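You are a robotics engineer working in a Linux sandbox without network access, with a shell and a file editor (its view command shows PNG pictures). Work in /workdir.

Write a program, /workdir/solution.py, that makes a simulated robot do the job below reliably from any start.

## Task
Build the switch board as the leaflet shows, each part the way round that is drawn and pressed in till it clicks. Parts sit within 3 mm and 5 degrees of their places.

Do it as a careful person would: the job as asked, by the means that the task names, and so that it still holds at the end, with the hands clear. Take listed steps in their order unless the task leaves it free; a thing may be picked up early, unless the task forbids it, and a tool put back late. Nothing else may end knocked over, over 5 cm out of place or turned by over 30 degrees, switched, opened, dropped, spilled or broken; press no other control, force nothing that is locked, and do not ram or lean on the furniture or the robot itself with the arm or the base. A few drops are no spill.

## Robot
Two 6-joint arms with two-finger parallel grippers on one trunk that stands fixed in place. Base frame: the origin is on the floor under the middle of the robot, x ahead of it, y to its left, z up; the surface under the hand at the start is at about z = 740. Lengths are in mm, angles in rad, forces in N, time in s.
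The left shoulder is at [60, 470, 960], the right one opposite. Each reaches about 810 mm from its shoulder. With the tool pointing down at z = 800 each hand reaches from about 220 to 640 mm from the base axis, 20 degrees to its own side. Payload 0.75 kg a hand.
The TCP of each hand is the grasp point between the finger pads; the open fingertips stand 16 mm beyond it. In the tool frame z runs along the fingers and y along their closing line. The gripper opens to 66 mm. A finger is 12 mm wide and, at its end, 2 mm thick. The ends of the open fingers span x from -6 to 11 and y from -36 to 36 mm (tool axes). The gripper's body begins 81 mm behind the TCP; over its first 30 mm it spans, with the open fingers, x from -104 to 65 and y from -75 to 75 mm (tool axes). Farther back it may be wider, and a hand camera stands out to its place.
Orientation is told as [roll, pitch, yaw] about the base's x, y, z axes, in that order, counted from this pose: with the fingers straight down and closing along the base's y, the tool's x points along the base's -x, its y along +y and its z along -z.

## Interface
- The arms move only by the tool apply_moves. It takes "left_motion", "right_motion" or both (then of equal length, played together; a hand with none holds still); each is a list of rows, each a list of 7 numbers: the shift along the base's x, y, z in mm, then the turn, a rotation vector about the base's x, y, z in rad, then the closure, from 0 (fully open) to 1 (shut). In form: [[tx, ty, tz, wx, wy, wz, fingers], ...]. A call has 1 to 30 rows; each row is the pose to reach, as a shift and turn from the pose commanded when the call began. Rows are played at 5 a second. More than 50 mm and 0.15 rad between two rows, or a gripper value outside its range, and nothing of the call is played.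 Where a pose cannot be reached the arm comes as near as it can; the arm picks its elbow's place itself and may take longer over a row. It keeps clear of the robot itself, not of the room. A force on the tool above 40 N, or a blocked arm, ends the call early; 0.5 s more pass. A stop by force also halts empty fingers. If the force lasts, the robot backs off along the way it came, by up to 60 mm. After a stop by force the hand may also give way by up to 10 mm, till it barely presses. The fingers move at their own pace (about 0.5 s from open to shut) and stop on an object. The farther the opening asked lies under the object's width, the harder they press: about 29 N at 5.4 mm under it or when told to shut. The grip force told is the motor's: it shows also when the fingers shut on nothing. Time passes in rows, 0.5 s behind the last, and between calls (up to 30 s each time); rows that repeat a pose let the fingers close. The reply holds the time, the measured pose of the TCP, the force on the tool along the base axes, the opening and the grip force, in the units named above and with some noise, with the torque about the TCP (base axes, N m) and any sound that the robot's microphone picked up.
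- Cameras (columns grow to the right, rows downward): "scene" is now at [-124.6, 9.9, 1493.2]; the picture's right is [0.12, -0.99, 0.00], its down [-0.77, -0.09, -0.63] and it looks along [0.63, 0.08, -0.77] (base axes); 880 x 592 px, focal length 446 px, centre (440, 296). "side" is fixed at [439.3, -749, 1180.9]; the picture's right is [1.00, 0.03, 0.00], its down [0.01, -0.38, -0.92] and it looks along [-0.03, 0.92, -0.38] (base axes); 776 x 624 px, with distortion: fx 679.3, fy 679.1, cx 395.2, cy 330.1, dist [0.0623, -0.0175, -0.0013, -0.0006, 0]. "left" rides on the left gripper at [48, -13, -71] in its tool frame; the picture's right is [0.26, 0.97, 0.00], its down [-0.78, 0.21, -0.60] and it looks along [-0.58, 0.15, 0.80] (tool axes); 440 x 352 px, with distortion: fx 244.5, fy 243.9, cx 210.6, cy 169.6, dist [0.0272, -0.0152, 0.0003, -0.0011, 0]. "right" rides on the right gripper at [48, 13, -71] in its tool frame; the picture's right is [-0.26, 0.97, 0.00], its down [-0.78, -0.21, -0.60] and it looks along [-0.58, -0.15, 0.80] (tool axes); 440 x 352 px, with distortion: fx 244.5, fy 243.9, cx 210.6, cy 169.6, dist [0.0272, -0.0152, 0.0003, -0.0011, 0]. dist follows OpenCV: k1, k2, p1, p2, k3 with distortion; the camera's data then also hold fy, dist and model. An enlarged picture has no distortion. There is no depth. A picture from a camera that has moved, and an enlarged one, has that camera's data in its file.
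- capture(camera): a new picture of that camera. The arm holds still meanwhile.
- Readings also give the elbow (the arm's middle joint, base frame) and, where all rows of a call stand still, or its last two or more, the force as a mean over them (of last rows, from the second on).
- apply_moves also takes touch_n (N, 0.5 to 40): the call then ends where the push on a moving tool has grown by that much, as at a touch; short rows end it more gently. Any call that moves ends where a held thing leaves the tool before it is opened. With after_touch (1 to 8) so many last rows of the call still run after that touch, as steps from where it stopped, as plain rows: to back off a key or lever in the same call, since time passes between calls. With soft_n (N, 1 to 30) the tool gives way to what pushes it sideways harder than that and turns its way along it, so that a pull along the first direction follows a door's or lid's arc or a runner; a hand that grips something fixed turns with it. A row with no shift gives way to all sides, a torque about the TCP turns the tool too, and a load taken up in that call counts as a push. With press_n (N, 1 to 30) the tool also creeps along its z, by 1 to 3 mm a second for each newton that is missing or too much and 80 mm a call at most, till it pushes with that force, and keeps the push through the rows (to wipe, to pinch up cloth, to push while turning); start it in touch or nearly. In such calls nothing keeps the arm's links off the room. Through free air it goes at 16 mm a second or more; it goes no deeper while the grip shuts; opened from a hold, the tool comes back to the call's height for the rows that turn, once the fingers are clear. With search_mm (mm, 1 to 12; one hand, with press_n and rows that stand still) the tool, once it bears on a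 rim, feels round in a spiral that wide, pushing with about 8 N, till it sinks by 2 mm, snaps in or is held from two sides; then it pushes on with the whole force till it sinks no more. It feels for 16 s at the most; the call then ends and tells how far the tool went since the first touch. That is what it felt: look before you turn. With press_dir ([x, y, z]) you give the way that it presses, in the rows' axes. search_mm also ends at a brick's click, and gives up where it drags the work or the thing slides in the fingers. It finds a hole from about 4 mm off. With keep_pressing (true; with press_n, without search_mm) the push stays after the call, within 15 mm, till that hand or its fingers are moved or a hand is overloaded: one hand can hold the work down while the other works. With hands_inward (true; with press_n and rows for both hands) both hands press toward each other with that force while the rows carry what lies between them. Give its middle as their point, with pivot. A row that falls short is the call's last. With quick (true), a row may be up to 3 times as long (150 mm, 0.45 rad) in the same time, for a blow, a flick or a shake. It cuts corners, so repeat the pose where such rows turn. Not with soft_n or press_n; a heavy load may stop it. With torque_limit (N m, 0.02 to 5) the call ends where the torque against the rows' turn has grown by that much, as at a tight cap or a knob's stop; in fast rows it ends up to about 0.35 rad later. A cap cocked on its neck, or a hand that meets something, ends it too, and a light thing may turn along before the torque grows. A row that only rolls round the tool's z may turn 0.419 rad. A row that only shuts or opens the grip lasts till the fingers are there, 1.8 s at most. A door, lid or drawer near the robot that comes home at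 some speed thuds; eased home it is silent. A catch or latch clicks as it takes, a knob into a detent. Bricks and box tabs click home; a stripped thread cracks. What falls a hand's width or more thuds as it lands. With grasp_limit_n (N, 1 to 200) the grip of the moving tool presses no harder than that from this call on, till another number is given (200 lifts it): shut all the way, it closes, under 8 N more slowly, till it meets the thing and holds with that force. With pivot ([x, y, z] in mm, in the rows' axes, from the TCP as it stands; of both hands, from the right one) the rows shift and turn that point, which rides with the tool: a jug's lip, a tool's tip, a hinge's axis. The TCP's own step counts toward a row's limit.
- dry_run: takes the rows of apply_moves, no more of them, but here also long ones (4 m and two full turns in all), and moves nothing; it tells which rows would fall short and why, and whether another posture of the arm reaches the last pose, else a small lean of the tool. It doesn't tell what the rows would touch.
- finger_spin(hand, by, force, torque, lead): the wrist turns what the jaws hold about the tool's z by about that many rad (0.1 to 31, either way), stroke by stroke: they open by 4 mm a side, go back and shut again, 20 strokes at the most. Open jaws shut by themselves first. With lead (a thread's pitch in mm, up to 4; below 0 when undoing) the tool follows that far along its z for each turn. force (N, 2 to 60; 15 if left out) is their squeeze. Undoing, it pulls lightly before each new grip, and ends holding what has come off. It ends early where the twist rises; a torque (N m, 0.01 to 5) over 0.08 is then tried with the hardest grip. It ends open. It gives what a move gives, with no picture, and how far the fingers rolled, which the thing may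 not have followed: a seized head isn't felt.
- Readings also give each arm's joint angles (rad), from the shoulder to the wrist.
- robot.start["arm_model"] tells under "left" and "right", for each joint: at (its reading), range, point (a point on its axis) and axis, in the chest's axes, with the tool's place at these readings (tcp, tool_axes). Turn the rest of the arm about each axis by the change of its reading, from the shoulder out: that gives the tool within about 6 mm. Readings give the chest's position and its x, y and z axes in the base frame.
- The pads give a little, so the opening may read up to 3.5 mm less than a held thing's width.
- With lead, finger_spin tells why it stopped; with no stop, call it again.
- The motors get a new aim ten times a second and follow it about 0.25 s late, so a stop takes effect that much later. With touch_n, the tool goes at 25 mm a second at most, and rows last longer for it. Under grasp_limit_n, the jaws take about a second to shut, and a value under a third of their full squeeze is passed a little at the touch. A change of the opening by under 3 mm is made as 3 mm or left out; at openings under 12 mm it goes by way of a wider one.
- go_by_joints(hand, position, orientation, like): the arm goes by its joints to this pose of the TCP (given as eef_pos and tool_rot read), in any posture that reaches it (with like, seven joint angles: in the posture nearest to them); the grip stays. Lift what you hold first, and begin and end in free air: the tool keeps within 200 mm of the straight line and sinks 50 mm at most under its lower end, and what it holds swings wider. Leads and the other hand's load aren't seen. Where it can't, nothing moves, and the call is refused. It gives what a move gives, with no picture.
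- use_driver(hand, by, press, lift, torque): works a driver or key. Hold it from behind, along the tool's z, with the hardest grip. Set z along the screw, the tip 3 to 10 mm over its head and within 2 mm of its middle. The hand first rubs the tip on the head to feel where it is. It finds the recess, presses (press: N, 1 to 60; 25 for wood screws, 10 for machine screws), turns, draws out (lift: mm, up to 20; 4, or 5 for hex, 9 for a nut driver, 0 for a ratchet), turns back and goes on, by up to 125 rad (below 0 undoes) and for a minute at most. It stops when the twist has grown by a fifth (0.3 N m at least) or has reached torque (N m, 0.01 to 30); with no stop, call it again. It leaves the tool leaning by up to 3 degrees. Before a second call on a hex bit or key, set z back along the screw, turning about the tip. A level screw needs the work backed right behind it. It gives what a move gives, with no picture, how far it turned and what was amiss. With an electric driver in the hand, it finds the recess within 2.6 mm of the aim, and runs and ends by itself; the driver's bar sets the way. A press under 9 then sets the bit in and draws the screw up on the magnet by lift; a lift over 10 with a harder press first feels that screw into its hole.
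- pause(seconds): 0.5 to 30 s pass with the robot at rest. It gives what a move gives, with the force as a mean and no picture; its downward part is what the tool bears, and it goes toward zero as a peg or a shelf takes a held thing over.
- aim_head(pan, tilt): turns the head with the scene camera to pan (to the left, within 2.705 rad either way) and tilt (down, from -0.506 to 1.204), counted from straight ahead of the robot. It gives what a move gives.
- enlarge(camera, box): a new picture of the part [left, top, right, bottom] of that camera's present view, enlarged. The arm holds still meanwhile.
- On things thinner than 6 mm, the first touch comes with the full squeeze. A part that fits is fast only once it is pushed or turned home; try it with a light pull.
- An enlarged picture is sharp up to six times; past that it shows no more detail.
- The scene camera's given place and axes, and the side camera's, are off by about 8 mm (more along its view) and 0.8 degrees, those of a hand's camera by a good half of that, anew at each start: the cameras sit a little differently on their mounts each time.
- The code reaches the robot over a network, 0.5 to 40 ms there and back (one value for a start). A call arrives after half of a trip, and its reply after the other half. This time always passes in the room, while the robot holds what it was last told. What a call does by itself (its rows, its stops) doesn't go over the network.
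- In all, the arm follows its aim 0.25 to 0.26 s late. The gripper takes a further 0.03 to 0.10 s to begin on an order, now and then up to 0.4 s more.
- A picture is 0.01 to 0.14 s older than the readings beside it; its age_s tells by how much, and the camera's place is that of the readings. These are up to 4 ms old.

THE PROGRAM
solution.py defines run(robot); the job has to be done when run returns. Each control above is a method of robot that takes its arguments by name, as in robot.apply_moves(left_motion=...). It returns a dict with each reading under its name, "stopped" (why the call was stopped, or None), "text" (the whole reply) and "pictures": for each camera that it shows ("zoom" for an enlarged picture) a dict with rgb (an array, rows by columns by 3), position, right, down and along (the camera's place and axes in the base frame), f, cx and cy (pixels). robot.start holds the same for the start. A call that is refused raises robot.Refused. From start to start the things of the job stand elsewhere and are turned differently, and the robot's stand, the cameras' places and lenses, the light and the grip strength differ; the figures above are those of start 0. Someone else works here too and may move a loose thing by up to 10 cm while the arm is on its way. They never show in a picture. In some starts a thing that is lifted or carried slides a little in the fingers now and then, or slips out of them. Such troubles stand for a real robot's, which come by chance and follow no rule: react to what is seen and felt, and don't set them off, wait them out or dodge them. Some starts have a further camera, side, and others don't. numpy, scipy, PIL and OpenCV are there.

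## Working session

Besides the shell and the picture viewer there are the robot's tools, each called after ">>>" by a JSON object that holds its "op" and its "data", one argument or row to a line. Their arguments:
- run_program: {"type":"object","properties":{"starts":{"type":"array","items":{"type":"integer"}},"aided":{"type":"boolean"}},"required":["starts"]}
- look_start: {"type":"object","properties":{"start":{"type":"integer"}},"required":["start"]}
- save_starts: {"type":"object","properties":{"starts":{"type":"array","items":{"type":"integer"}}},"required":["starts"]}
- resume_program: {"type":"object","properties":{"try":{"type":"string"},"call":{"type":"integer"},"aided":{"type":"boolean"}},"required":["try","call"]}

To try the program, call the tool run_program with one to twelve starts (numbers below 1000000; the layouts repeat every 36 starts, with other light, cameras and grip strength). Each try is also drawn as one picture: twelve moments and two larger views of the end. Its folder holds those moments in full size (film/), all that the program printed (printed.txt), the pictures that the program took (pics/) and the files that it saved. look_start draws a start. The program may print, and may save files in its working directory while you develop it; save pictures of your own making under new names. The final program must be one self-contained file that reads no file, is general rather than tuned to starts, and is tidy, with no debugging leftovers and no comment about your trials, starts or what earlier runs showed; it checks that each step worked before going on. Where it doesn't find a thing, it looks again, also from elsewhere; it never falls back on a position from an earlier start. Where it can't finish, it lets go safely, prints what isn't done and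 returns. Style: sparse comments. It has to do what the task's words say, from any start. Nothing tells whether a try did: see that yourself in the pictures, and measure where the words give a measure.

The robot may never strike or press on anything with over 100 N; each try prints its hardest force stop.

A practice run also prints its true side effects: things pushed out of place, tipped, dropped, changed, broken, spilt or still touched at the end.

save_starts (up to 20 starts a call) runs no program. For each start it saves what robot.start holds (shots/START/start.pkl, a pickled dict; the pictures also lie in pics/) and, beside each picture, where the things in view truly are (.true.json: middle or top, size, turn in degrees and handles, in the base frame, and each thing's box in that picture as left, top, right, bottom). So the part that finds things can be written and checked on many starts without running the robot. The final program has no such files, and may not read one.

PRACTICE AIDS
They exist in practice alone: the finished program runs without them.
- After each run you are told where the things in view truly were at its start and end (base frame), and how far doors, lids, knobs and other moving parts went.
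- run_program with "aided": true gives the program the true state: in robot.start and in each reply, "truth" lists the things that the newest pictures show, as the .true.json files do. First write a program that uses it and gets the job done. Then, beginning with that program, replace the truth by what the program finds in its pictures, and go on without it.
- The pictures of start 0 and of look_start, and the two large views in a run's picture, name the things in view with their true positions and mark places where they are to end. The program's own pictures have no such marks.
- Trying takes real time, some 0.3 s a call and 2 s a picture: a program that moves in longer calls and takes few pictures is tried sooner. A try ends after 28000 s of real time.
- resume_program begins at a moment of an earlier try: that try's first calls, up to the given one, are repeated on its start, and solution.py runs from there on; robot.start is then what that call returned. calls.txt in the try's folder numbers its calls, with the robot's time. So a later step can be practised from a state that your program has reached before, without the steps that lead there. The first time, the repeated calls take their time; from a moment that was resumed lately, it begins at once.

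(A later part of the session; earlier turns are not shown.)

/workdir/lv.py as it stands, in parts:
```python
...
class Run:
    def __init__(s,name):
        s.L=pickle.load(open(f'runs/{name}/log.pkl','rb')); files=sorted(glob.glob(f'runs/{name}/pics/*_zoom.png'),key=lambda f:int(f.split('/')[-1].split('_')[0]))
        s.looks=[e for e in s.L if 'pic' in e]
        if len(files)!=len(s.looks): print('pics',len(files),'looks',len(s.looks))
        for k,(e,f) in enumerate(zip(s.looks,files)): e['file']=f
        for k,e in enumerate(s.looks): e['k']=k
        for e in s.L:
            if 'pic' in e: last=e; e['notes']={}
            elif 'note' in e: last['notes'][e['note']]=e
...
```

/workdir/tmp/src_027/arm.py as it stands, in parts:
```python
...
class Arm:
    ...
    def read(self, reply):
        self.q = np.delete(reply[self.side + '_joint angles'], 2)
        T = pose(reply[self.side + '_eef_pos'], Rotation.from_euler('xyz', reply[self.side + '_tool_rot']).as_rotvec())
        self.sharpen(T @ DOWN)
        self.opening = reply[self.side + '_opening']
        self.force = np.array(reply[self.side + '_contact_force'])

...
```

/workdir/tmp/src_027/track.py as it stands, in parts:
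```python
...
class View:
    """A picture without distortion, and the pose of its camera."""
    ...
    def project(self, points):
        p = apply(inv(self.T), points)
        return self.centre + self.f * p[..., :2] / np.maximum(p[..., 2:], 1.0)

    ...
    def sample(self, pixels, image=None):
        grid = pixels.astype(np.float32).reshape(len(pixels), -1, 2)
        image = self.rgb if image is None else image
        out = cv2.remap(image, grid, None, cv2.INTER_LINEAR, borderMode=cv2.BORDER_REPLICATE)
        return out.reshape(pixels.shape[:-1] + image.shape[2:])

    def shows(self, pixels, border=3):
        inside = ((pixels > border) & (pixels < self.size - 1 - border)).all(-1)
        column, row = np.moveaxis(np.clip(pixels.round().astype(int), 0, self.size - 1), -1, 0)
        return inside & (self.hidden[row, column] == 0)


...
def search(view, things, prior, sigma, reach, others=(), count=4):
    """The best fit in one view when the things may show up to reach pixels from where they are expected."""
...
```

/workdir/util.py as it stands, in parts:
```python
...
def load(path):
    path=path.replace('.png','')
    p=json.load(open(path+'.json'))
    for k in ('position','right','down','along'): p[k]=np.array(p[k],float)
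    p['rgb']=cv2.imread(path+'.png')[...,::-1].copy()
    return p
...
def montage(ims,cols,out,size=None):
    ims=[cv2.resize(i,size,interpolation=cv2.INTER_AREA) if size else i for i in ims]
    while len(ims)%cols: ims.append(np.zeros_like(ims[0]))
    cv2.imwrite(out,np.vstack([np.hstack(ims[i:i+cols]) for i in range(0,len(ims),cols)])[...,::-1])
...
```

>>> {"op": "run_program", "data": {
  "starts": [57,59,61,62,63,64,65,72]
}}

```text
start 57: the program ran to its end; ended at 1785 s after 1161 calls; force stops 1, the hardest at 40 N; side effects: none; picture: runs/027_start57/film.png
truly, at the start (base frame, mm): neutral link middle [439.0, -285.0, 751.0], turned 170.0 degrees; earth link middle [335.0, -16.0, 751.0], turned 153.0 degrees; grid frame middle [580.0, 275.0, 758.0], turned -90.0 degrees; three-pin outlet middle [360.0, 299.0, 754.0], turned 59.0 degrees; three-pin outlet middle [337.0, -284.0, 754.0], turned -9.0 degrees; fan regulator middle [366.0, 153.0, 759.0], turned 78.0 degrees; light switch middle [365.0, 367.0, 756.0], turned 124.0 degrees; light switch middle [411.0, -128.0, 756.0], turned 83.0 degrees; light switch middle [323.0, 449.0, 756.0], turned -22.0 degrees; light switch middle [329.0, -104.0, 756.0], turned 13.0 degrees; light switch middle [581.0, -150.0, 756.0], turned 137.0 degrees; light switch middle [397.0, -187.0, 756.0], turned -138.0 degrees; fuse base middle [419.0, -13.0, 754.0], turned -162.0 degrees; neon indicator middle [447.0, 361.0, 754.0], turned -81.0 degrees; bell push middle [455.0, -360.0, 756.0], turned 164.0 degrees; aerial outlet middle [422.0, 59.0, 757.0], turned -30.0 degrees
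truly, at the end (base frame, mm): neutral link middle [554.0, 35.0, 761.0], turned -90.0 degrees; earth link middle [555.0, -55.0, 761.0], turned -90.0 degrees; grid frame middle [554.0, -10.0, 797.0], turned -90.0 degrees; three-pin outlet middle [599.0, 57.0, 793.0], turned -90.0 degrees; three-pin outlet middle [599.0, -10.0, 793.0], turned -90.0 degrees; fan regulator middle [509.0, -10.0, 798.0], turned -90.0 degrees; light switch middle [599.0, 23.0, 795.0], turned -90.0 degrees; light switch middle [510.0, -44.0, 795.0], turned 90.0 degrees; light switch middle [509.0, 68.0, 795.0], turned 90.0 degrees; light switch middle [509.0, 46.0, 795.0], turned 90.0 degrees; light switch middle [510.0, -89.0, 795.0], turned 90.0 degrees; light switch middle [600.0, -44.0, 795.0], turned 90.0 degrees; fuse base middle [600.0, -67.0, 793.0], turned 91.0 degrees; neon indicator middle [600.0, -89.0, 793.0], turned 90.0 degrees; bell push middle [509.0, 23.0, 795.0], turned 90.0 degrees; aerial outlet middle [510.0, -67.0, 795.0], turned -90.0 degrees
                                                                                                                                                                                                                                                                                                                                                                                                                                                                                                                                                                                                                                                                                                                                                                                                                                                                                                                                                                                                                                                                                                                                                                                                                                                                                                                                                                                         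                                                                                                                                                                                                                                                                                                                                                                                                                                                                                                                                                                                                                                                                                                                                                                                                                                                                                                                                                                                                                                                                                                                                                                   
MB 419 cpu 203 t 1785.0
not done: [] 0

start 59: the program ran to its end; ended at 1624 s after 1138 calls; force stops 0; side effects: none; picture: runs/027_start59/film.png
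truly, at the start (base frame, mm): neutral link middle [333.0, 189.0, 751.0], turned -28.0 degrees; earth link middle [391.0, 556.0, 751.0], turned -45.0 degrees; grid frame middle [580.0, 475.0, 758.0], turned -90.0 degrees; three-pin outlet middle [409.0, 333.0, 754.0], turned -34.0 degrees; three-pin outlet middle [339.0, 300.0, 754.0], turned 84.0 degrees; fan regulator middle [333.0, 456.0, 759.0], turned 40.0 degrees; light switch middle [451.0, 585.0, 756.0], turned -156.0 degrees; light switch middle [405.0, 176.0, 756.0], turned -108.0 degrees; light switch middle [430.0, 261.0, 756.0], turned 61.0 degrees; light switch middle [355.0, -112.0, 756.0], turned -123.0 degrees; light switch middle [397.0, 102.0, 756.0], turned -22.0 degrees; light switch middle [422.0, -51.0, 756.0], turned -149.0 degrees; fuse base middle [394.0, 35.0, 754.0], turned -57.0 degrees; neon indicator middle [334.0, 618.0, 754.0], turned 114.0 degrees; bell push middle [331.0, 104.0, 756.0], turned 102.0 degrees; aerial outlet middle [574.0, 48.0, 757.0], turned -174.0 degrees
truly, at the end (base frame, mm): neutral link middle [554.0, 236.0, 761.0], turned 89.0 degrees; earth link middle [554.0, 146.0, 761.0], turned 89.0 degrees; grid frame middle [554.0, 191.0, 797.0], turned -90.0 degrees; three-pin outlet middle [599.0, 191.0, 793.0], turned -90.0 degrees; three-pin outlet middle [599.0, 258.0, 793.0], turned -90.0 degrees; fan regulator middle [509.0, 190.0, 798.0], turned 91.0 degrees; light switch middle [600.0, 157.0, 795.0], turned 90.0 degrees; light switch middle [509.0, 247.0, 795.0], turned -89.0 degrees; light switch middle [509.0, 269.0, 795.0], turned 90.0 degrees; light switch middle [510.0, 157.0, 795.0], turned -90.0 degrees; light switch middle [599.0, 224.0,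 795.0], turned -90.0 degrees; light switch middle [510.0, 112.0, 795.0], turned -90.0 degrees; fuse base middle [600.0, 134.0, 793.0], turned -90.0 degrees; neon indicator middle [600.0, 112.0, 793.0], turned 90.0 degrees; bell push middle [509.0, 224.0, 795.0], turned -90.0 degrees; aerial outlet middle [510.0, 134.0, 795.0], turned -90.0 degrees
                                                                                                                                                                                                                                                                                                                                                                                                                                                                                                                                                                                                                                                                                                                                                                                                                                                                                                                                                                                                                                                                                                                                                                                                                                                                                                                                                                                                                                                                                                                                                                                                                                                                                                                                                                                                                                                                                                                                                                                                                                                                                                                                 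                                                                                                                                                                                                                                                                                                                                                                                                                           
MB 361 cpu 159 t 1623.6
not done: [] 0

start 61: the program ran to its end; ended at 1693 s after 1139 calls; force stops 0; side effects: none; picture: runs/027_start61/film.png
truly, at the start (base frame, mm): neutral link middle [387.0, -195.0, 751.0], turned 101.0 degrees; earth link middle [383.0, 419.0, 751.0], turned -12.0 degrees; grid frame middle [530.0, 364.0, 758.0], turned -89.0 degrees; three-pin outlet middle [301.0, 196.0, 754.0], turned 3.0 degrees; three-pin outlet middle [296.0, -127.0, 754.0], turned -100.0 degrees; fan regulator middle [370.0, 277.0, 759.0], turned -178.0 degrees; light switch middle [355.0, 581.0, 756.0], turned -30.0 degrees; light switch middle [542.0, 224.0, 756.0], turned 72.0 degrees; light switch middle [364.0, 507.0, 756.0], turned -23.0 degrees; light switch middle [354.0, 1.0, 756.0], turned 85.0 degrees; light switch middle [319.0, -199.0, 756.0], turned 61.0 degrees; light switch middle [412.0, -269.0, 756.0], turned -167.0 degrees; fuse base middle [324.0, -322.0, 754.0], turned 112.0 degrees; neon indicator middle [348.0, 91.0, 754.0], turned 101.0 degrees; bell push middle [301.0, -262.0, 756.0], turned 57.0 degrees; aerial outlet middle [327.0, 134.0, 757.0], turned -83.0 degrees
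truly, at the end (base frame, mm): neutral link middle [504.0, 135.0, 761.0], turned 90.0 degrees; earth link middle [504.0, 45.0, 761.0], turned 90.0 degrees; grid frame middle [504.0, 90.0, 797.0], turned -90.0 degrees; three-pin outlet middle [549.0, 158.0, 793.0], turned -90.0 degrees; three-pin outlet middle [549.0, 90.0, 793.0], turned -90.0 degrees; fan regulator middle [459.0, 90.0, 798.0], turned -89.0 degrees; light switch middle [459.0, 146.0, 795.0], turned 90.0 degrees; light switch middle [459.0, 168.0, 795.0], turned -90.0 degrees; light switch middle [550.0, 56.0, 795.0], turned 90.0 degrees; light switch middle [549.0, 124.0, 795.0], turned 90.0 degrees; light switch middle [460.0, 56.0, 795.0], turned -90.0 degrees; light switch middle [460.0, 11.0, 795.0], turned -89.0 degrees; fuse base middle [550.0, 34.0, 793.0], turned -90.0 degrees; neon indicator middle [550.0, 11.0, 793.0], turned 90.0 degrees; bell push middle [459.0, 123.0, 795.0], turned -89.0 degrees; aerial outlet middle [460.0, 33.0, 795.0], turned 90.0 degrees
                                                                                                                                                                                                                                                                                                                                                                                                                                                                                                                                                                                                                                                                                                                                                                                                                                                                                                                                                                                                                                                                                                                                                                                                                                                                                                                                                                                            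                                                                                                                                                                                                                                                                                                                                                                                                                                                                                                                                                                                                                                                                                                                                                                                                                                                                                                                                                                                                                                                                                                                                                                
MB 388 cpu 184 t 1692.9
not done: [] 0

start 62: the program ran to its end; ended at 1698 s after 1186 calls; force stops 0; side effects: none; picture: runs/027_start62/film.png
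truly, at the start (base frame, mm): neutral link middle [429.0, -111.0, 751.0], turned -36.0 degrees; earth link middle [493.0, 370.0, 751.0], turned -22.0 degrees; grid frame middle [588.0, 573.0, 757.0], turned 180.0 degrees; three-pin outlet middle [409.0, 187.0, 754.0], turned 153.0 degrees; three-pin outlet middle [410.0, 90.0, 754.0], turned 94.0 degrees; fan regulator middle [406.0, 629.0, 759.0], turned 107.0 degrees; light switch middle [339.0, 551.0, 756.0], turned 78.0 degrees; light switch middle [356.0, 349.0, 756.0], turned -170.0 degrees; light switch middle [405.0, 444.0, 756.0], turned 143.0 degrees; light switch middle [446.0, 17.0, 756.0], turned -51.0 degrees; light switch middle [361.0, 9.0, 756.0], turned 129.0 degrees; light switch middle [344.0, -196.0, 756.0], turned 43.0 degrees; fuse base middle [419.0, 351.0, 754.0], turned 98.0 degrees; neon indicator middle [603.0, 356.0, 754.0], turned 163.0 degrees; bell push middle [546.0, 50.0, 756.0], turned 47.0 degrees; aerial outlet middle [452.0, 514.0, 757.0], turned 13.0 degrees
truly, at the end (base frame, mm): neutral link middle [555.0, 235.0, 761.0], turned -90.0 degrees; earth link middle [555.0, 145.0, 761.0], turned -90.0 degrees; grid frame middle [555.0, 190.0, 797.0], turned -90.0 degrees; three-pin outlet middle [600.0, 191.0, 793.0], turned -90.0 degrees; three-pin outlet middle [600.0, 258.0, 793.0], turned -90.0 degrees; fan regulator middle [510.0, 190.0, 798.0], turned 90.0 degrees; light switch middle [510.0, 269.0, 795.0], turned 90.0 degrees; light switch middle [600.0, 157.0, 795.0], turned 90.0 degrees; light switch middle [600.0, 224.0, 795.0], turned -90.0 degrees; light switch middle [510.0, 156.0, 795.0], turned -90.0 degrees; light switch middle [510.0, 246.0, 795.0],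 turned -90.0 degrees; light switch middle [511.0, 111.0, 795.0], turned 90.0 degrees; fuse base middle [600.0, 134.0, 793.0], turned -90.0 degrees; neon indicator middle [601.0, 112.0, 793.0], turned -90.0 degrees; bell push middle [510.0, 224.0, 795.0], turned 91.0 degrees; aerial outlet middle [510.0, 134.0, 795.0], turned 90.0 degrees
                                                                                                                                                                                                                                                                                                                                                                                                                                                                                                                                                                                                                                                                                                                                                                                                                                                                                                                                                                                                                                                                                                                                                                                                                                                                                                                                                                                                                                                                                                                                                                                                                                                                                                                                                                                                                                                                                                                                                                                                                                                                                                                                           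                                                                                                                                                                                                                                                                                                                                                                                                                 
MB 376 cpu 167 t 1697.9
not done: [] 0

start 63: the program ran to its end; ended at 1759 s after 1175 calls; force stops 0; side effects: none; picture: runs/027_start63/film.png
truly, at the start (base frame, mm): neutral link middle [392.0, -134.0, 751.0], turned -91.0 degrees; earth link middle [610.0, 194.0, 751.0], turned 160.0 degrees; grid frame middle [530.0, 325.0, 758.0], turned -90.0 degrees; three-pin outlet middle [394.0, 232.0, 754.0], turned 76.0 degrees; three-pin outlet middle [332.0, -152.0, 754.0], turned 107.0 degrees; fan regulator middle [396.0, 349.0, 759.0], turned -63.0 degrees; light switch middle [523.0, 167.0, 756.0], turned -92.0 degrees; light switch middle [357.0, 95.0, 756.0], turned 34.0 degrees; light switch middle [298.0, 118.0, 756.0], turned 153.0 degrees; light switch middle [291.0, -41.0, 756.0], turned -41.0 degrees; light switch middle [338.0, -260.0, 756.0], turned 89.0 degrees; light switch middle [351.0, -325.0, 756.0], turned -105.0 degrees; fuse base middle [389.0, 26.0, 754.0], turned 9.0 degrees; neon indicator middle [322.0, 279.0, 754.0], turned -138.0 degrees; bell push middle [287.0, 43.0, 756.0], turned -151.0 degrees; aerial outlet middle [353.0, -69.0, 757.0], turned -40.0 degrees
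truly, at the end (base frame, mm): neutral link middle [505.0, 85.0, 761.0], turned 90.0 degrees; earth link middle [505.0, -5.0, 761.0], turned 90.0 degrees; grid frame middle [505.0, 40.0, 797.0], turned -90.0 degrees; three-pin outlet middle [550.0, 40.0, 793.0], turned -90.0 degrees; three-pin outlet middle [550.0, 108.0, 793.0], turned -90.0 degrees; fan regulator middle [460.0, 40.0, 798.0], turned 90.0 degrees; light switch middle [460.0, 119.0, 795.0], turned -90.0 degrees; light switch middle [460.0, 97.0, 795.0], turned -90.0 degrees; light switch middle [550.0, 74.0, 795.0], turned 90.0 degrees; light switch middle [550.0, 6.0, 795.0], turned 90.0 degrees; light switch middle [460.0, 7.0, 795.0], turned -90.0 degrees; light switch middle [459.0, -38.0, 795.0], turned 90.0 degrees; fuse base middle [549.0, -16.0, 793.0], turned 90.0 degrees; neon indicator middle [549.0, -39.0, 793.0], turned 90.0 degrees; bell push middle [460.0, 74.0, 795.0], turned 90.0 degrees; aerial outlet middle [459.0, -16.0, 795.0], turned 90.0 degrees
                                                                                                                                                                                                                                                                                                                                                                                                                                                                                                                                                                                                                                                                                                                                                                                                                                                                                                                                                                                                                                                                                                                                                                                                                                                                                                                                                                                                 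                                                                                                                                                                                                                                                                                                                                                                                                                                                                                                                                                                                                                                                                                                                                                                                                                                                                                                                                                                                                                                                                                                                                                           
MB 378 cpu 184 t 1759.2
not done: [] 0

start 64: the program ran to its end; ended at 1693 s after 1100 calls; force stops 0; side effects: none; picture: runs/027_start64/film.png
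truly, at the start (base frame, mm): neutral link middle [357.0, -402.0, 751.0], turned -107.0 degrees; earth link middle [328.0, 123.0, 751.0], turned 85.0 degrees; grid frame middle [611.0, 287.0, 758.0], turned -91.0 degrees; three-pin outlet middle [346.0, 337.0, 754.0], turned -16.0 degrees; three-pin outlet middle [394.0, -208.0, 754.0], turned -69.0 degrees; fan regulator middle [432.0, 300.0, 759.0], turned 122.0 degrees; light switch middle [373.0, 449.0, 756.0], turned -13.0 degrees; light switch middle [355.0, -66.0, 756.0], turned 85.0 degrees; light switch middle [459.0, 445.0, 756.0], turned -67.0 degrees; light switch middle [409.0, -69.0, 756.0], turned 5.0 degrees; light switch middle [541.0, -151.0, 756.0], turned -49.0 degrees; light switch middle [401.0, -304.0, 756.0], turned 3.0 degrees; fuse base middle [398.0, -3.0, 754.0], turned -36.0 degrees; neon indicator middle [383.0, 153.0, 754.0], turned -120.0 degrees; bell push middle [336.0, -311.0, 756.0], turned 150.0 degrees; aerial outlet middle [335.0, 47.0, 757.0], turned 55.0 degrees
truly, at the end (base frame, mm): neutral link middle [555.0, 36.0, 761.0], turned -90.0 degrees; earth link middle [555.0, -54.0, 761.0], turned 90.0 degrees; grid frame middle [555.0, -9.0, 797.0], turned -90.0 degrees; three-pin outlet middle [600.0, 58.0, 793.0], turned -90.0 degrees; three-pin outlet middle [600.0, -9.0, 793.0], turned -90.0 degrees; fan regulator middle [510.0, -10.0, 798.0], turned -90.0 degrees; light switch middle [600.0, 24.0, 795.0], turned -90.0 degrees; light switch middle [510.0, -43.0, 795.0], turned 90.0 degrees; light switch middle [510.0, 69.0, 795.0], turned 90.0 degrees; light switch middle [510.0, 47.0, 795.0], turned 90.0 degrees; light switch middle [511.0, -88.0, 795.0], turned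 -90.0 degrees; light switch middle [600.0, -43.0, 795.0], turned 90.0 degrees; fuse base middle [601.0, -66.0, 793.0], turned -90.0 degrees; neon indicator middle [601.0, -88.0, 793.0], turned 90.0 degrees; bell push middle [510.0, 24.0, 795.0], turned 90.0 degrees; aerial outlet middle [511.0, -66.0, 795.0], turned 90.0 degrees
                                                                                                                                                                                                                                                                                                                                                                                                                                                                                                                                                                                                                                                                                                                                                                                                                                                                                                                                                                                                                                                                                                                                                                                                                                                                                                                                                                                                                                                                                                                                                                                                                                                                                                                                                                                                                                                                                                                                                                                                                                                                                                                                                    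                                                                                                                                                                                                                                                                                                                                                                                                        
MB 397 cpu 163 t 1692.7
not done: [] 0

start 65: the program ran to its end; ended at 2189 s after 1440 calls; force stops 1, the hardest at 40 N; side effects: none; picture: runs/027_start65/film.png
truly, at the start (base frame, mm): neutral link middle [380.0, -179.0, 751.0], turned 158.0 degrees; earth link middle [346.0, 193.0, 751.0], turned -156.0 degrees; grid frame middle [580.0, 325.0, 758.0], turned -90.0 degrees; three-pin outlet middle [429.0, 142.0, 754.0], turned 4.0 degrees; three-pin outlet middle [352.0, -50.0, 754.0], turned -50.0 degrees; fan regulator middle [400.0, 418.0, 759.0], turned 33.0 degrees; light switch middle [361.0, 322.0, 756.0], turned 83.0 degrees; light switch middle [434.0, 72.0, 756.0], turned 23.0 degrees; light switch middle [319.0, 379.0, 756.0], turned -73.0 degrees; light switch middle [669.0, -98.0, 756.0], turned 115.0 degrees; light switch middle [365.0, -233.0, 756.0], turned -74.0 degrees; light switch middle [449.0, -224.0, 756.0], turned -109.0 degrees; fuse base middle [358.0, 63.0, 754.0], turned 128.0 degrees; neon indicator middle [531.0, 191.0, 754.0], turned -87.0 degrees; bell push middle [309.0, -322.0, 756.0], turned -18.0 degrees; aerial outlet middle [412.0, 224.0, 757.0], turned -115.0 degrees
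truly, at the end (base frame, mm): neutral link middle [555.0, 85.0, 761.0], turned 90.0 degrees; earth link middle [555.0, -5.0, 761.0], turned -90.0 degrees; grid frame middle [555.0, 40.0, 797.0], turned -90.0 degrees; three-pin outlet middle [600.0, 40.0, 793.0], turned -90.0 degrees; three-pin outlet middle [600.0, 108.0, 793.0], turned -90.0 degrees; fan regulator middle [510.0, 40.0, 798.0], turned -90.0 degrees; light switch middle [600.0, 6.0, 795.0], turned -90.0 degrees; light switch middle [510.0, 96.0, 795.0], turned 90.0 degrees; light switch middle [600.0, 74.0, 795.0], turned 90.0 degrees; light switch middle [511.0, -39.0, 795.0], turned 90.0 degrees; light switch middle [510.0, 119.0, 795.0], turned 90.0 degrees; light switch middle [510.0, 6.0, 795.0], turned -90.0 degrees; fuse base middle [600.0, -16.0, 793.0], turned 90.0 degrees; neon indicator middle [601.0, -39.0, 793.0], turned 91.0 degrees; bell push middle [510.0, 74.0, 795.0], turned 90.0 degrees; aerial outlet middle [510.0, -16.0, 795.0], turned 90.0 degrees
                                                                                                                                                                                                                                                                                                                                                                                                                                                                                                                                                                                                                                                                                                                                                                                                                                                                                                                                                                                                                                                                                                                                                                                                                                                                                                                                                                                                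                                                                                                                                                                                                                                                                                                                                                                                                                                                                                                                                                                                                                                                                                                                                                                                                                                                                                                                                                                                                                                                                                                                                                            
MB 633 cpu 236 t 2188.6
not done: [] 0

start 72: the program ran to its end; ended at 1547 s after 1042 calls; force stops 0; side effects: none; picture: runs/027_start72/film.png
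truly, at the start (base frame, mm): neutral link middle [389.0, 20.0, 751.0], turned -92.0 degrees; earth link middle [412.0, 95.0, 751.0], turned -82.0 degrees; grid frame middle [589.0, 385.0, 758.0], turned 176.0 degrees; three-pin outlet middle [436.0, 563.0, 754.0], turned 136.0 degrees; three-pin outlet middle [349.0, -67.0, 754.0], turned 42.0 degrees; fan regulator middle [352.0, 433.0, 759.0], turned 107.0 degrees; light switch middle [507.0, 570.0, 756.0], turned 126.0 degrees; light switch middle [344.0, 191.0, 756.0], turned 39.0 degrees; light switch middle [343.0, 4.0, 756.0], turned -168.0 degrees; light switch middle [448.0, -13.0, 756.0], turned -108.0 degrees; light switch middle [381.0, -232.0, 756.0], turned 132.0 degrees; light switch middle [372.0, -182.0, 756.0], turned -92.0 degrees; fuse base middle [363.0, 83.0, 754.0], turned -177.0 degrees; neon indicator middle [420.0, 221.0, 754.0], turned -11.0 degrees; bell push middle [454.0, -89.0, 756.0], turned 132.0 degrees; aerial outlet middle [430.0, 427.0, 757.0], turned -34.0 degrees
truly, at the end (base frame, mm): neutral link middle [555.0, 186.0, 761.0], turned -90.0 degrees; earth link middle [555.0, 96.0, 761.0], turned -90.0 degrees; grid frame middle [555.0, 141.0, 797.0], turned -90.0 degrees; three-pin outlet middle [600.0, 141.0, 793.0], turned -90.0 degrees; three-pin outlet middle [600.0, 208.0, 793.0], turned -90.0 degrees; fan regulator middle [510.0, 141.0, 798.0], turned -90.0 degrees; light switch middle [510.0, 197.0, 795.0], turned 90.0 degrees; light switch middle [510.0, 219.0, 795.0], turned 90.0 degrees; light switch middle [600.0, 107.0, 795.0], turned -90.0 degrees; light switch middle [600.0, 174.0, 795.0], turned -90.0 degrees; light switch middle [510.0, 62.0, 795.0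], turned 90.0 degrees; light switch middle [510.0, 107.0, 795.0], turned 90.0 degrees; fuse base middle [600.0, 84.0, 793.0], turned -90.0 degrees; neon indicator middle [600.0, 62.0, 793.0], turned -90.0 degrees; bell push middle [510.0, 174.0, 795.0], turned 91.0 degrees; aerial outlet middle [510.0, 84.0, 795.0], turned 90.0 degrees
                                                                                                                                                                                                                                                                                                                                                                                                                                                                                                                                                                                                                                                                                                                                                                                                                                                                                                                                                                                                                                                                                                                                                                                                                                                                                                                                                                                                                                                                                                                                                                                                                                                                                                                                                                                                                                                                                                                                                                                                                                                                                                                                             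                                                                                                                                                                                                                                                                                                                                                                                                               
MB 369 cpu 160 t 1547.4
not done: [] 0
```

```bash
cd /workdir; cat odd.sh seg.sh; W=200 sh odd.sh 027 57 59 61 62 63 64 65 72
```

```text
# sh odd.sh RUN starts... : brief without the plain carries
python3 brief.py "$@" | grep -v '^[0-9]* [a-z ]* [LR] w[0-9~]* t-*[0-9]* s[-0-9,]* \(stage\||z[-0-9.]* P[0-9]* snap[0-9]*\)$' | sed 's/SETBACK //g; s/stopped in row [0-9]* ([a-z]* hand): //g; s/the force on the tool passed its lim[a-z 0-9]*/FORCE /g; s/, /,/g' | cut -c1-${W:-330}
# sh seg.sh RUN START from to
awk "/$3/,/$4/" runs/$1_start$2/printed.txt | grep -v "${5:-sink\|locate\|push [048] \|push 12\|push 2.5}" | cut -c1-130 | sed 's/  */ /g'
== 57
124 neutral link L w14 t40 s55,15 |z1.7 P30 snap !STOP FORCE 
281 frame L w11 t40 s71,22 !the held thing left the tool; the com
385 outlet R w44~ t48 s315,19 |z16.2 |z18.1 |z11.1 P48 snap18
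497 outlet L w44 t-44 s94,34 !the outlet is not where it was
514 outlet L w44 t-44 s33,34 |z7.5 P40 P40 snap21
609 regulator L w44 t40 s68,35 !the held thing left the tool; the com
1040 switch R w22 t30 s162,51 (held 0.29 [0.5,0.0,0.0,0.2,-0.0,-0.2]) |z13.1 P30 snap15
1112 switch R w22 t15 s37,50 !the fingers did not get round the switch
1561 fuse carrier R w14 t48 s87,41 (held 0.24 [0.3,-0.1,0.2,0.0,0.0,0.0]) |z0.3 P40 snap15
1702 cover R w44 t-40 s70,18 |z11.8 (held 0.81 [-0.8,0.1,-0.2,0.0,-3.1,-0.3]) |z5.4 P44 snap27 !not done: [] 0
== 59
84 neutral link L w14 t0 s212,63 |z8. |z2.1 P0 snap18
653 switch L w22 t0 s153,107 (held 0.66 [-0.5,-0.0,0.5,0.3,-12.8,0.3]) |z11.1 P0 P0 P0
735 switch L w22 t15 s100,157 !lies [492.9 240.4 787.9 0. 16. 4.5] |z7.3 P0 snap12
1548 cover L w15 t15 s54,92
1561 cover L w15 t15 s61,93 |z8.7 P15 snap24 !not done: [] 0
== 61
400 outlet L w44 t15 s193,68 !the outlet is not where it was
485 regulator L w44 t15 s206,91 !the held thing left the tool; the com
586 switch L w22 t15 s77,49 (held 0.25 [-0.1,-0.0,0.6,0.2,-0.1,0.1]) |z8.7 P15 snap15
960 switch R w22 t30 s153,41 (held 0.41 [1.7,0.2,3.6,-0.1,1.8,-0.4]) |z17.5 |z8.7 P30 snap12
1456 fuse carrier L w14 t40 s124,42 |z7.2 |z3. P30 snap12
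1608 cover R w19 t-30 s178,36 |z8.8 P15 snap15 !not done: [] 0
== 62
238 frame L w11 t0 s51,27 (held 0.55 [-0.7,-0.5,3.8,0.4,-0.7,0.0]) |z1.5 P15 snap18
509 switch L w22 t15 s218,50 (held 0.41 [2.0,-0.4,0.6,-0.0,-24.1,0.2]) |z17.8 (held 0.68 [-4.2,0.3,2.3,-0.1,0.6,0.0]) |z12.5 P15
593 switch L w22 t30 s65,96 !lies [606.6 220. 794.6 1.6 8.7 -1.1] P30
609 switch L w22 t30 s58,96 !lies [606.2 218.1 786.3 -0.5 11.2 0.3] (held 0.52 [-1.8,0.2,1.4,-3.1,-0.0,1.9]) |z9.6 P15 snap12
676 switch L w22 t30 s203,59 |z16.3 |z12.7 P30 snap18
963 switch L w22 t-48 s19,140 (held 0.76 [0.1,-0.0,0.5,-0.3,-2.7,-0.2]) |z7.6 P15 snap15
1031 fuse base L w22 t30 s117,46 |z16.2 |z19.6 |z12.8 P40 snap18
1392 fuse carrier L w14 t30 s290,46 (held 0.29 [-0.8,-0.1,-0.4,0.0,0.0,-0.0]) |z1.4 P30 snap15
1606 cover L w44 t-40 s44,84 |z8.7 P15 snap24 !not done: [] 0
== 63
82 neutral link R w14 t0 s116,48 stage !the neutral link is not where it was
558 regulator L w44 t15 s205,55 |z17.4 |z8. P15 snap18
924 switch R w44 t30 s168,47 |z18.1 |z12.8 P30 snap15
1597 cover R w44 t-40 s107,24 |z11.8 |z10.3 (held 0.72 [-0.4,0.1,-0.4,-0.5,-2.6,0.1]) |z8.1 P48 P30 P30 snap24 !not done: [] 0
== 64
119 neutral link L w14 t40 s89,17 |z6.7 |z1.9 P30 snap21
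1019 switch R w22 t15 s78,54 (held 0.56 [-0.2,0.1,2.6,-0.3,0.5,-0.1]) |z4.7 P15 snap15
1188 neon L w22 t-15 s90,55 stage (held 0.67 [-0.1,-0.0,2.6,-0.2,1.4,-0.1])
1618 cover R w19 t-40 s152,86 |z8.9 P40 snap21 !not done: [] 0
== 65
123 neutral link L w14 t40 s62,40 !the neutral link is not where it was
300 frame L w11 t-44 s70,33 (held 0.77 [-3.5,0.1,3.9,-0.3,-1.4,0.1]) |z1.2 P30 snap !STOP FORCE 
376 outlet L w44 t0 s107,140 stage !the held thing left the tool; the com
407 outlet L w44 t-135 s72,147 stage !lies [346.6 220.2 770.3 -179.4 -4.6 7.7]
463 outlet L w44 t-30 s92,69 stage !lies [442.3 320.1 762.2 22.9 114.9 114.9]
769 switch L w22 t40 s199,37 (held 0.49 [-1.5,0.1,5.4,-0.3,-2.9,0.1]) |z6.5 P40 snap15
850 switch L w22 t48 s85,8 |z17.5 |z8.2 P44 snap12
1436 aerial outlet L w44 t48 s139,41 !lies [403.1 240.4 750.3 31. 102.7 112.2] |z18. |z29.6 |z18. |z18.6 |z16.7 |z18.6 |z8.2 P30 snap15
1602 bell push R w22 t-15 s261,86 stage (held 0.55 [-1.8,0.1,2.8,0.0,-1.5,0.1])
1752 fuse carrier R w14 t55 s45,13 (held 0.74 [1.8,-0.0,-1.9,0.1,3.4,0.1]) |z7.1 |z2.4 P48 P48 snap12
1931 cover R w19 t-40 s140,48 |z12.7 (held 0.67 [-0.1,0.1,0.5,-0.0,-3.0,0.1]) |z12.6 |z11.8 |z10. P40 P30 P30 !the cover does not click
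2112 cover L w15 t-30 s52,60 !lies [537.9 39. 811.5 4.3 0.1 -0.4] |z9.4 P30 snap24 !not done: [] 0
== 72
922 switch R w44 t48 s143,13 |z16.6 |z12.8 P44 snap12
1467 cover R w19 t-48 s130,29 |z12.3 P15 snap27 !not done: [] 0
```

View /workdir/runs/027_start65/film.png

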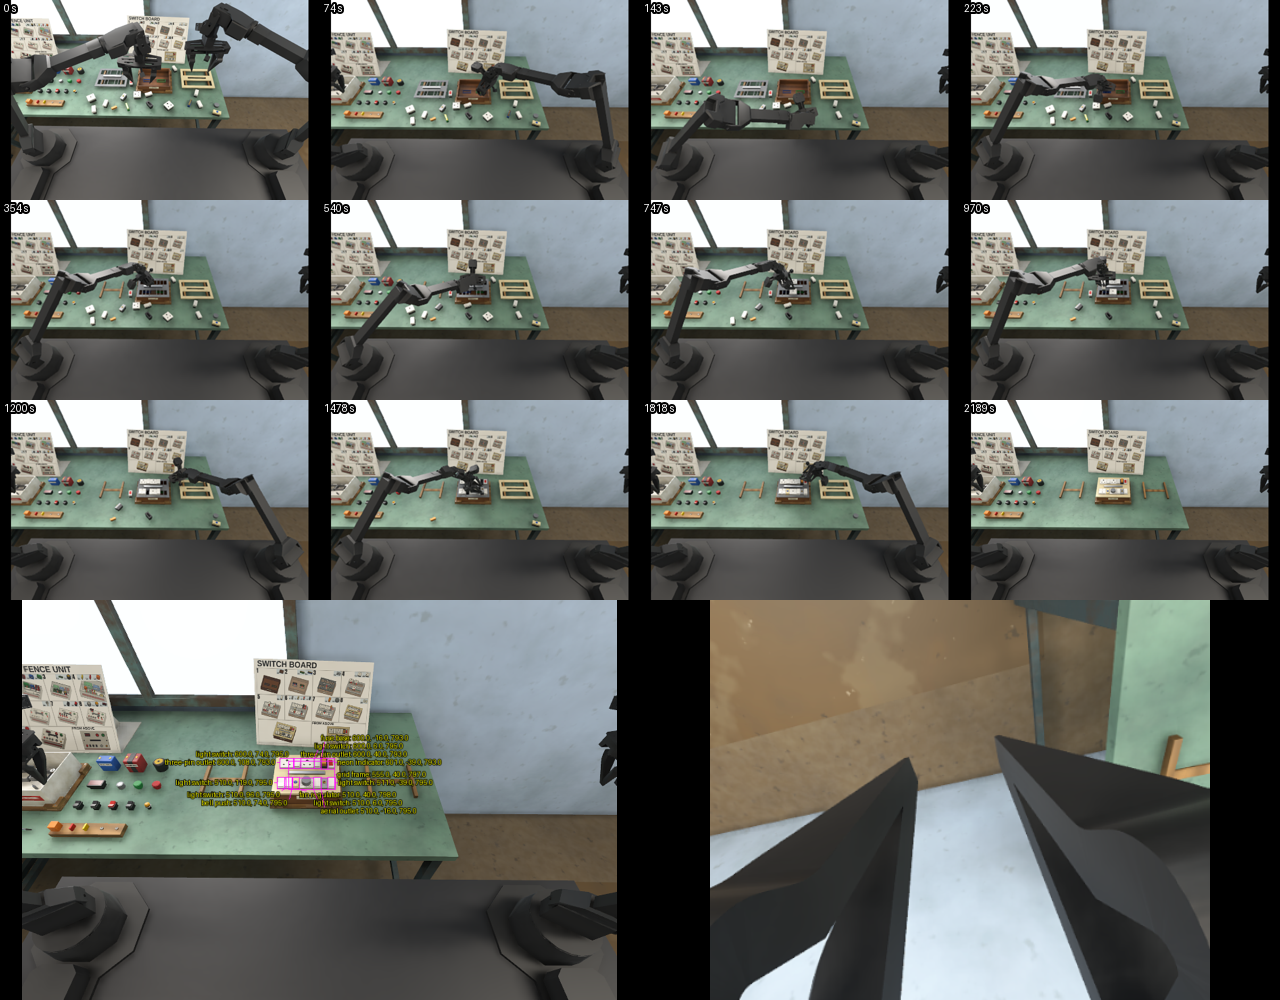

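```bash
cd /workdir && ls; ls runs | head -40; ls runs/001*/pics runs/002*/pics | head -60; ls tmp | head -80
```

```text
an1.py
an10.py
an11.py
an12.py
an13.py
an14.py
an15.py
an16.py
an17.py
an18.py
an19.py
an2.py
an20.py
an21.py
an22.py
an23.py
an24.py
an25.py
an26.py
an27.py
an28.py
an29.py
an3.py
an30.py
an31.py
an32.py
an33.py
an34.py
an35.py
an4.py
an40.py
an41.py
an42.py
an43.py
an44.py
an45.py
an46.py
an47.py
an48.py
an49.py
an5.py
an50.py
an51.py
an52.py
an53.py
an54.py
an55.py
an56.py
an57.py
an58.py
an6.py
an60.py
an61.py
an62.py
an63.py
an64.py
an65.py
an66.py
an67.py
an68.py
an69.py
an7.py
an70.py
an71.py
an72.py
an8.py
an9.py
brief.py
build.py
bundle.py
e1.py
ed.py
fake.py
ins.py
lv.py
meas1.py
meas2.py
meas3.py
meas4.py
mem1.py
mk.sh
mkworld.py
odd.sh
pics
pl1.py
pl2.py
pl3.py
pl4.py
pl5.py
pl6.py
pl7.py
pl8.py
prs.py
runs
seg.sh
shots
solution.py
src
start0
sv1.py
sv2.py
sv3.py
sv4.py
tmp
util.py
v1.py
002_start1
004_start0
005_start0
005_start13
005_start30
005_start7
006_start0
007_start0
007_start36
008_start0
009_start0
009_start36
010_start0
010_start36
011_start0
011_start1
011_start2
011_start3
012_start1
012_start10
012_start11
012_start12
012_start2
012_start3
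012_start4
012_start5
012_start6
012_start7
012_start8
012_start9
013_start0
013_start1
013_start7
014_start0
014_start1
014_start3
014_start7
015_start0
015_start9
016_start14
runs/002_start1/pics:
000_left.json
000_left.png
000_right.json
000_right.png
000_scene.json
000_scene.png
000_side.json
000_side.png
a.png
a.py
a.txt
b.png
b.txt
c.png
cal0.pkl
cases.pkl
e1.py
err.pkl
f.txt
f0.txt
f10.txt
f13.txt
f22.txt
f3.txt
f5.txt
g.pkl
g2.pkl
h10.pkl
h32.pkl
held.pkl
log.pkl
m.png
m0.png
m1.png
m2.png
meas2.pkl
mem.out
o1
o2
p1.txt
p2.txt
scenes.pkl
src_014
src_019
src_020
src_021
src_022
src_023
src_023b
src_024
src_027
w0.pkl
w1.pkl
w10.pkl
w11.pkl
w12.pkl
w13.pkl
w14.pkl
w15.pkl
w16.pkl
w17.pkl
w18.pkl
w19.pkl
w2.pkl
w20.pkl
w21.pkl
w22.pkl
w23.pkl
w24.pkl
w25.pkl
w26.pkl
w27.pkl
w28.pkl
w29.pkl
w3.pkl
w30.pkl
w4.pkl
w5.pkl
w6.pkl
w7.pkl
w8.pkl
w9.pkl
world0.pklls: cannot access 'runs/001*/pics': No such file or directory
```

```bash
cd /workdir && ls runs/002_start1/pics runs/004_start0/pics runs/005_start0/pics pics | grep png | tr '\n' ' '; python3 - <<'E'
import cv2,glob,numpy as np
fs=sorted(glob.glob('runs/004_start0/pics/*zoom.png'))+sorted(glob.glob('runs/005_start0/pics/*zoom.png'))
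ims=[cv2.putText(cv2.resize(cv2.imread(f),(160,110)),f[5:8]+f.split('/')[-1][:3],(2,12),0,.4,(0,0,255),1) for f in fs[:48]]
while len(ims)%8: ims.append(ims[0]*0)
cv2.imwrite('tmp/m.png',np.vstack([np.hstack(ims[i:i+8]) for i in range(0,len(ims),8)]))
E
```

```text
000_left.png 000_right.png 000_scene.png 000_side.png 000_left.png 000_right.png 000_scene.png 000_side.png 002_scene.png 003_zoom.png 004_zoom.png 005_zoom.png 006_zoom.png 007_zoom.png 008_zoom.png 009_zoom.png 010_zoom.png 011_zoom.png 012_zoom.png 013_zoom.png 014_zoom.png 015_zoom.png 000_left.png 000_right.png 000_scene.png 000_side.png 003_scene.png 004_zoom.png 005_zoom.png 006_zoom.png 007_zoom.png 008_zoom.png 009_zoom.png 010_zoom.png 011_zoom.png 012_zoom.png 013_zoom.png 
```

View /workdir/tmp/m.png

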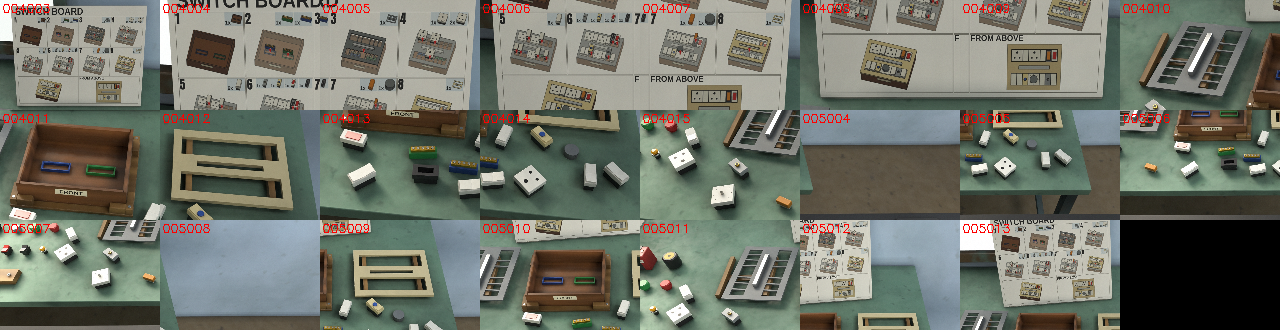

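```bash
cd /workdir && python3 - <<'E'
import cv2,glob,numpy as np
a=cv2.imread('runs/004_start0/pics/008_zoom.png')[190:510,120:540]; b=cv2.imread('runs/004_start0/pics/009_zoom.png')[190:510,200:620]
last=lambda r: sorted(glob.glob(f'runs/{r}/pics/*zoom.png'),key=lambda f:int(f.split('/')[-1].split('_')[0]))[-1]
c=cv2.imread(last('027_start62')); d=cv2.imread('runs/004_start0/pics/014_zoom.png')[100:520,330:880]
ims=[cv2.resize(x,(630,480),interpolation=cv2.INTER_CUBIC) for x in (a,b,c,d)]
ims=[np.uint8(np.clip(x*(230/np.percentile(x,99)),0,255)) for x in ims]
cv2.imwrite('tmp/m.png',np.vstack([np.hstack(ims[:2]),np.hstack(ims[2:])]))
E
```

```text
(no output)
```

View /workdir/tmp/m.png

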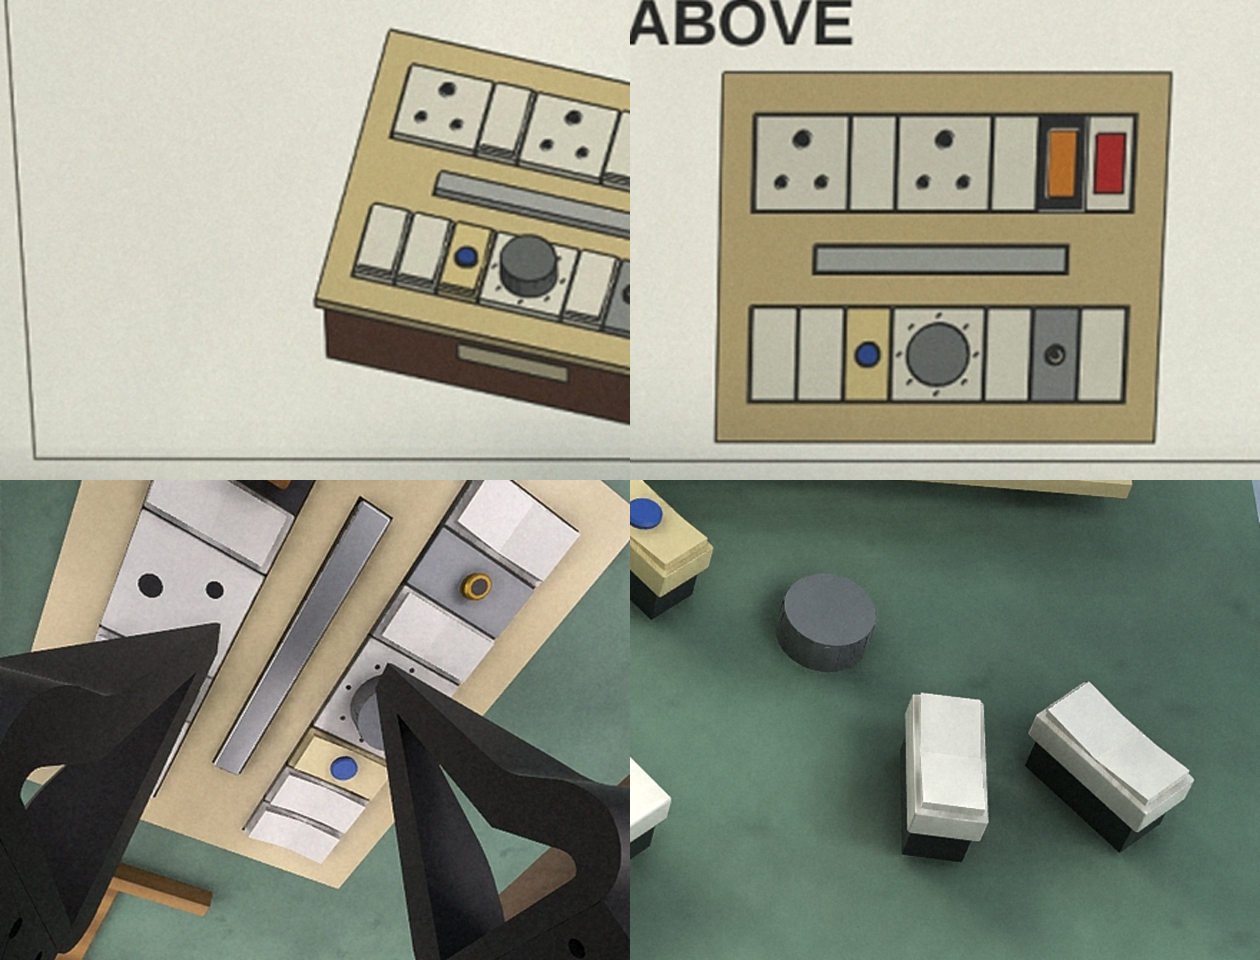

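```bash
cd /workdir && sh seg.sh 027 65 'STEP cover' 'not done' 'sink\|locate\|push [048] \|push 1[258]\|push 2[14]\|push 2.5' | head -70; echo; sh seg.sh 027 63 'STEP cover' 'not done' 'sink\|locate\|push [048] \|push 1[258]\|push 2[14]\|push 2.5' | head -50
```

```text
STEP cover [0. 0.]
CARRY cover right cost 1.53 w 19 tilt -40 tip 0 [-78. -15. -0.] spare 140,48 FINAL t 1931.7
 fit cover 0.95 [ 0.6 0. -0.4 -0. 0.1 0.1]
 at grip [-0.4 -0.1 -0. 0.3 0.1 -0.1]
 opening 17.8 of 19
 held 0.8 [-0.8 0.1 -0.6 -0.1 0. -0.1] open 17.8
 board 0.54 335 [-0.3 0.2 0.3 -0.2 -0. -0.2]
 push 4.5 [-0.2 2.1 4.8]
 held 0.75 [-0.3 0.1 0.3 -0.1 -1.8 -0.1] open 17.8
 there (0, 0) [-0.7 5.2 12.7 -1.1 -0.5 0.1] low 8.2 False
 board 0.51 403 [-0.2 0.5 -0.2 -0.1 0.1 -0.1]
 push 4.5 [-1.5 1.9 4.1]
 held 0.67 [-0.1 0.1 0.5 -0. -3. 0.1] open 17.8
 there (0, 0) [-2.5 4. 12.6 -0. -1.3 0.4] low 8.4 False
 board 0.55 455 [-0.2 0.5 0.1 -0.1 0.2 -0.1]
 push 4.5 [-0.5 1.3 1.9]
 held 0.62 [ 0.5 0.1 -0.8 -0.5 -0.2 -0.2] open 17.8
 there (-1.4, 0) [-2.2 3.8 11.8 0.1 -0.9 0.3] low 8.5 False
 board 0.57 446 [-0.2 0.4 0. -0. 0.1 -0.1]
 held 0.72 [ 0.7 0.1 -0.8 -0.4 0.2 -0.1] open 17.8
 there (1.4, 0) [-0.4 -0.6 10. 0.8 -0.1 -0. ] low 9.6 True
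 let go 10
 press left tilt 40 spare 56
 fit cover 0.82 [-0.2 -1.7 5.4 4.2 0.2 -0.2]
 press left tilt 30 spare 49
 fit cover 0.66 [-0.5 -0.4 -0.4 0. -0.2 0.2]
 press left tilt 30 spare 52
 fit cover 0.8 [-0.3 -0.6 -0.6 0. 0.2 -0. ]
SETBACK the cover does not click
 found []
survey: missing [] box [540. 42.]
CARRY cover left cost 0.92 w 15 tilt -30 tip 0 [45. 98. -1.] spare 52,60 FINAL t 2112.6
 lies [537.9 39. 811.5 4.3 0.1 -0.4]
 fit cover 0.73 [ 1.3 -0.1 -0.7 -0.4 -0.1 -0.1]
 at grip [-0.5 -0.2 1.8 -0.1 -0.3 -0.2]
 opening 14.0 of 15.3
 held 0.75 [ 0.6 -0. 0.7 0.5 -0.1 -0. ] open 14.0
 board 0.76 167 [-0. 0.2 -0.1 -0.1 -0.1 -0.1]
 held 0.74 [ 0.6 -0. 0.7 0.4 0. -0. ] open 14.0
 there (0, 0) [-0.9 -1. 9.4 0.2 0. -0.1] low 10.0 True
 let go 10.0
 press left tilt 30 spare 53
 fit cover 0.79 [ 0.2 -0.1 -0.7 0.1 0.2 -0.2]
 heard: snap
 
MB 633 cpu 236 t 2188.6
not done: [] 0

STEP cover [0. 0.]
CARRY cover right cost 1.24 w 44 tilt -40 tip 0 [ 0. -16. -0.] spare 107,24 FINAL t 1597.0
 fit cover 0.83 [ 0.3 -0.1 -0.2 -0.2 0. 0.1]
 at grip [ 0.3 0.1 0.2 0.4 -0.3 -0.2]
 opening 42.8 of 43.9
 held 0.81 [-0.4 0. -0.6 -0.6 0. 0. ] open 42.8
 board 0.51 483 [-0.4 1. 0.4 0. -0. -0.1]
 push 4.5 [-0.6 0.6 3.3]
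 held 0.79 [-0.4 0.1 -0.6 -0.6 -0.3 0.1] open 42.8
 there (0, 0) [-1.1 1.6 11.8 0. -0.4 -0. ] low 8.8 False
 board 0.64 539 [ 0. 0.9 -0. 0.1 0. -0.1]
 push 4.5 [-0.4 -2.9 0.3]
 held 0.8 [-0.3 0.1 -0.7 -0.6 2. 0.2] open 42.8
 there (0, 0) [-1.4 -2. 10.3 2.7 -1.1 0.1] low 8.8 True
 board 0.53 482 [ 0.1 0.6 0.2 -0.1 0. -0.1]
 held 0.72 [-0.4 0.1 -0.4 -0.5 -2.6 0.1] open 42.8
 there (-1.4, 0) [-1.1 2.4 8.1 -3.7 -0.9 0. ] low 8.7 True
 let go 10.0
 press right tilt 48 spare 50
 fit cover 0.71 [-1. 2.2 5.6 -4.1 0.1 -0.1]
 press left tilt 30 spare 70
 fit cover 0.68 [-0. 0.6 -1.2 -0.4 0. -0.1]
 press left tilt 30 spare 88
 fit cover 0.68 [ 0.3 -0.1 -0.2 0.1 0.1 0. ]
 heard: snap
 
MB 378 cpu 184 t 1759.2
not done: [] 0
```

```bash
cd /workdir && export OMP_NUM_THREADS=1 OPENBLAS_NUM_THREADS=1 && cat > an73.py <<'E'
from lv import *
import os,re
best={}
for d in sorted(glob.glob('runs/0[12]*_start*')):
    if int(d[5:8])>=19 and os.path.exists(d+'/printed.txt') and glob.glob(d+'/pics/*_scene.png'):
        m=re.search(r'box \[ *(-?\d+)\. +(-?\d+)\.\]',open(d+'/printed.txt').read())
        if m: best[int(d.split('start')[1])%36]=(d,float(m[1]),float(m[2]))
print(sorted(set(range(36))-set(best)))
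ims=[]
for l,(d,x,y) in sorted(best.items()):
    fs=sorted(glob.glob(d+'/pics/*_scene.png'),key=lambda f:int(f.split('/')[-1].split('_')[0]))[1:2]
    fs+=sorted(glob.glob(d+'/pics/*_zoom.png'),key=lambda f:int(f.split('/')[-1].split('_')[0]))[:8]
    Yg,Zg=np.meshgrid(np.linspace(y+150,y-170,230),np.linspace(880,725,112)); P=np.dstack([np.full(Yg.shape,x+190.),Yg,Zg]); im=None
    for f in fs:
        v=View(load(f),0.3); px=v.project(P); s=v.sample(px); ok=v.shows(px)
        im=s if im is None else np.where(ok[...,None],s,im)
    im=np.uint8(np.clip(im*230/np.percentile(im,95),0,255)); cv2.putText(im,str(l),(2,12),0,.45,(255,0,0),1); ims.append(im)
montage(ims,6,'tmp/m.png')
E
python3 an73.py
```

```text
[]
```

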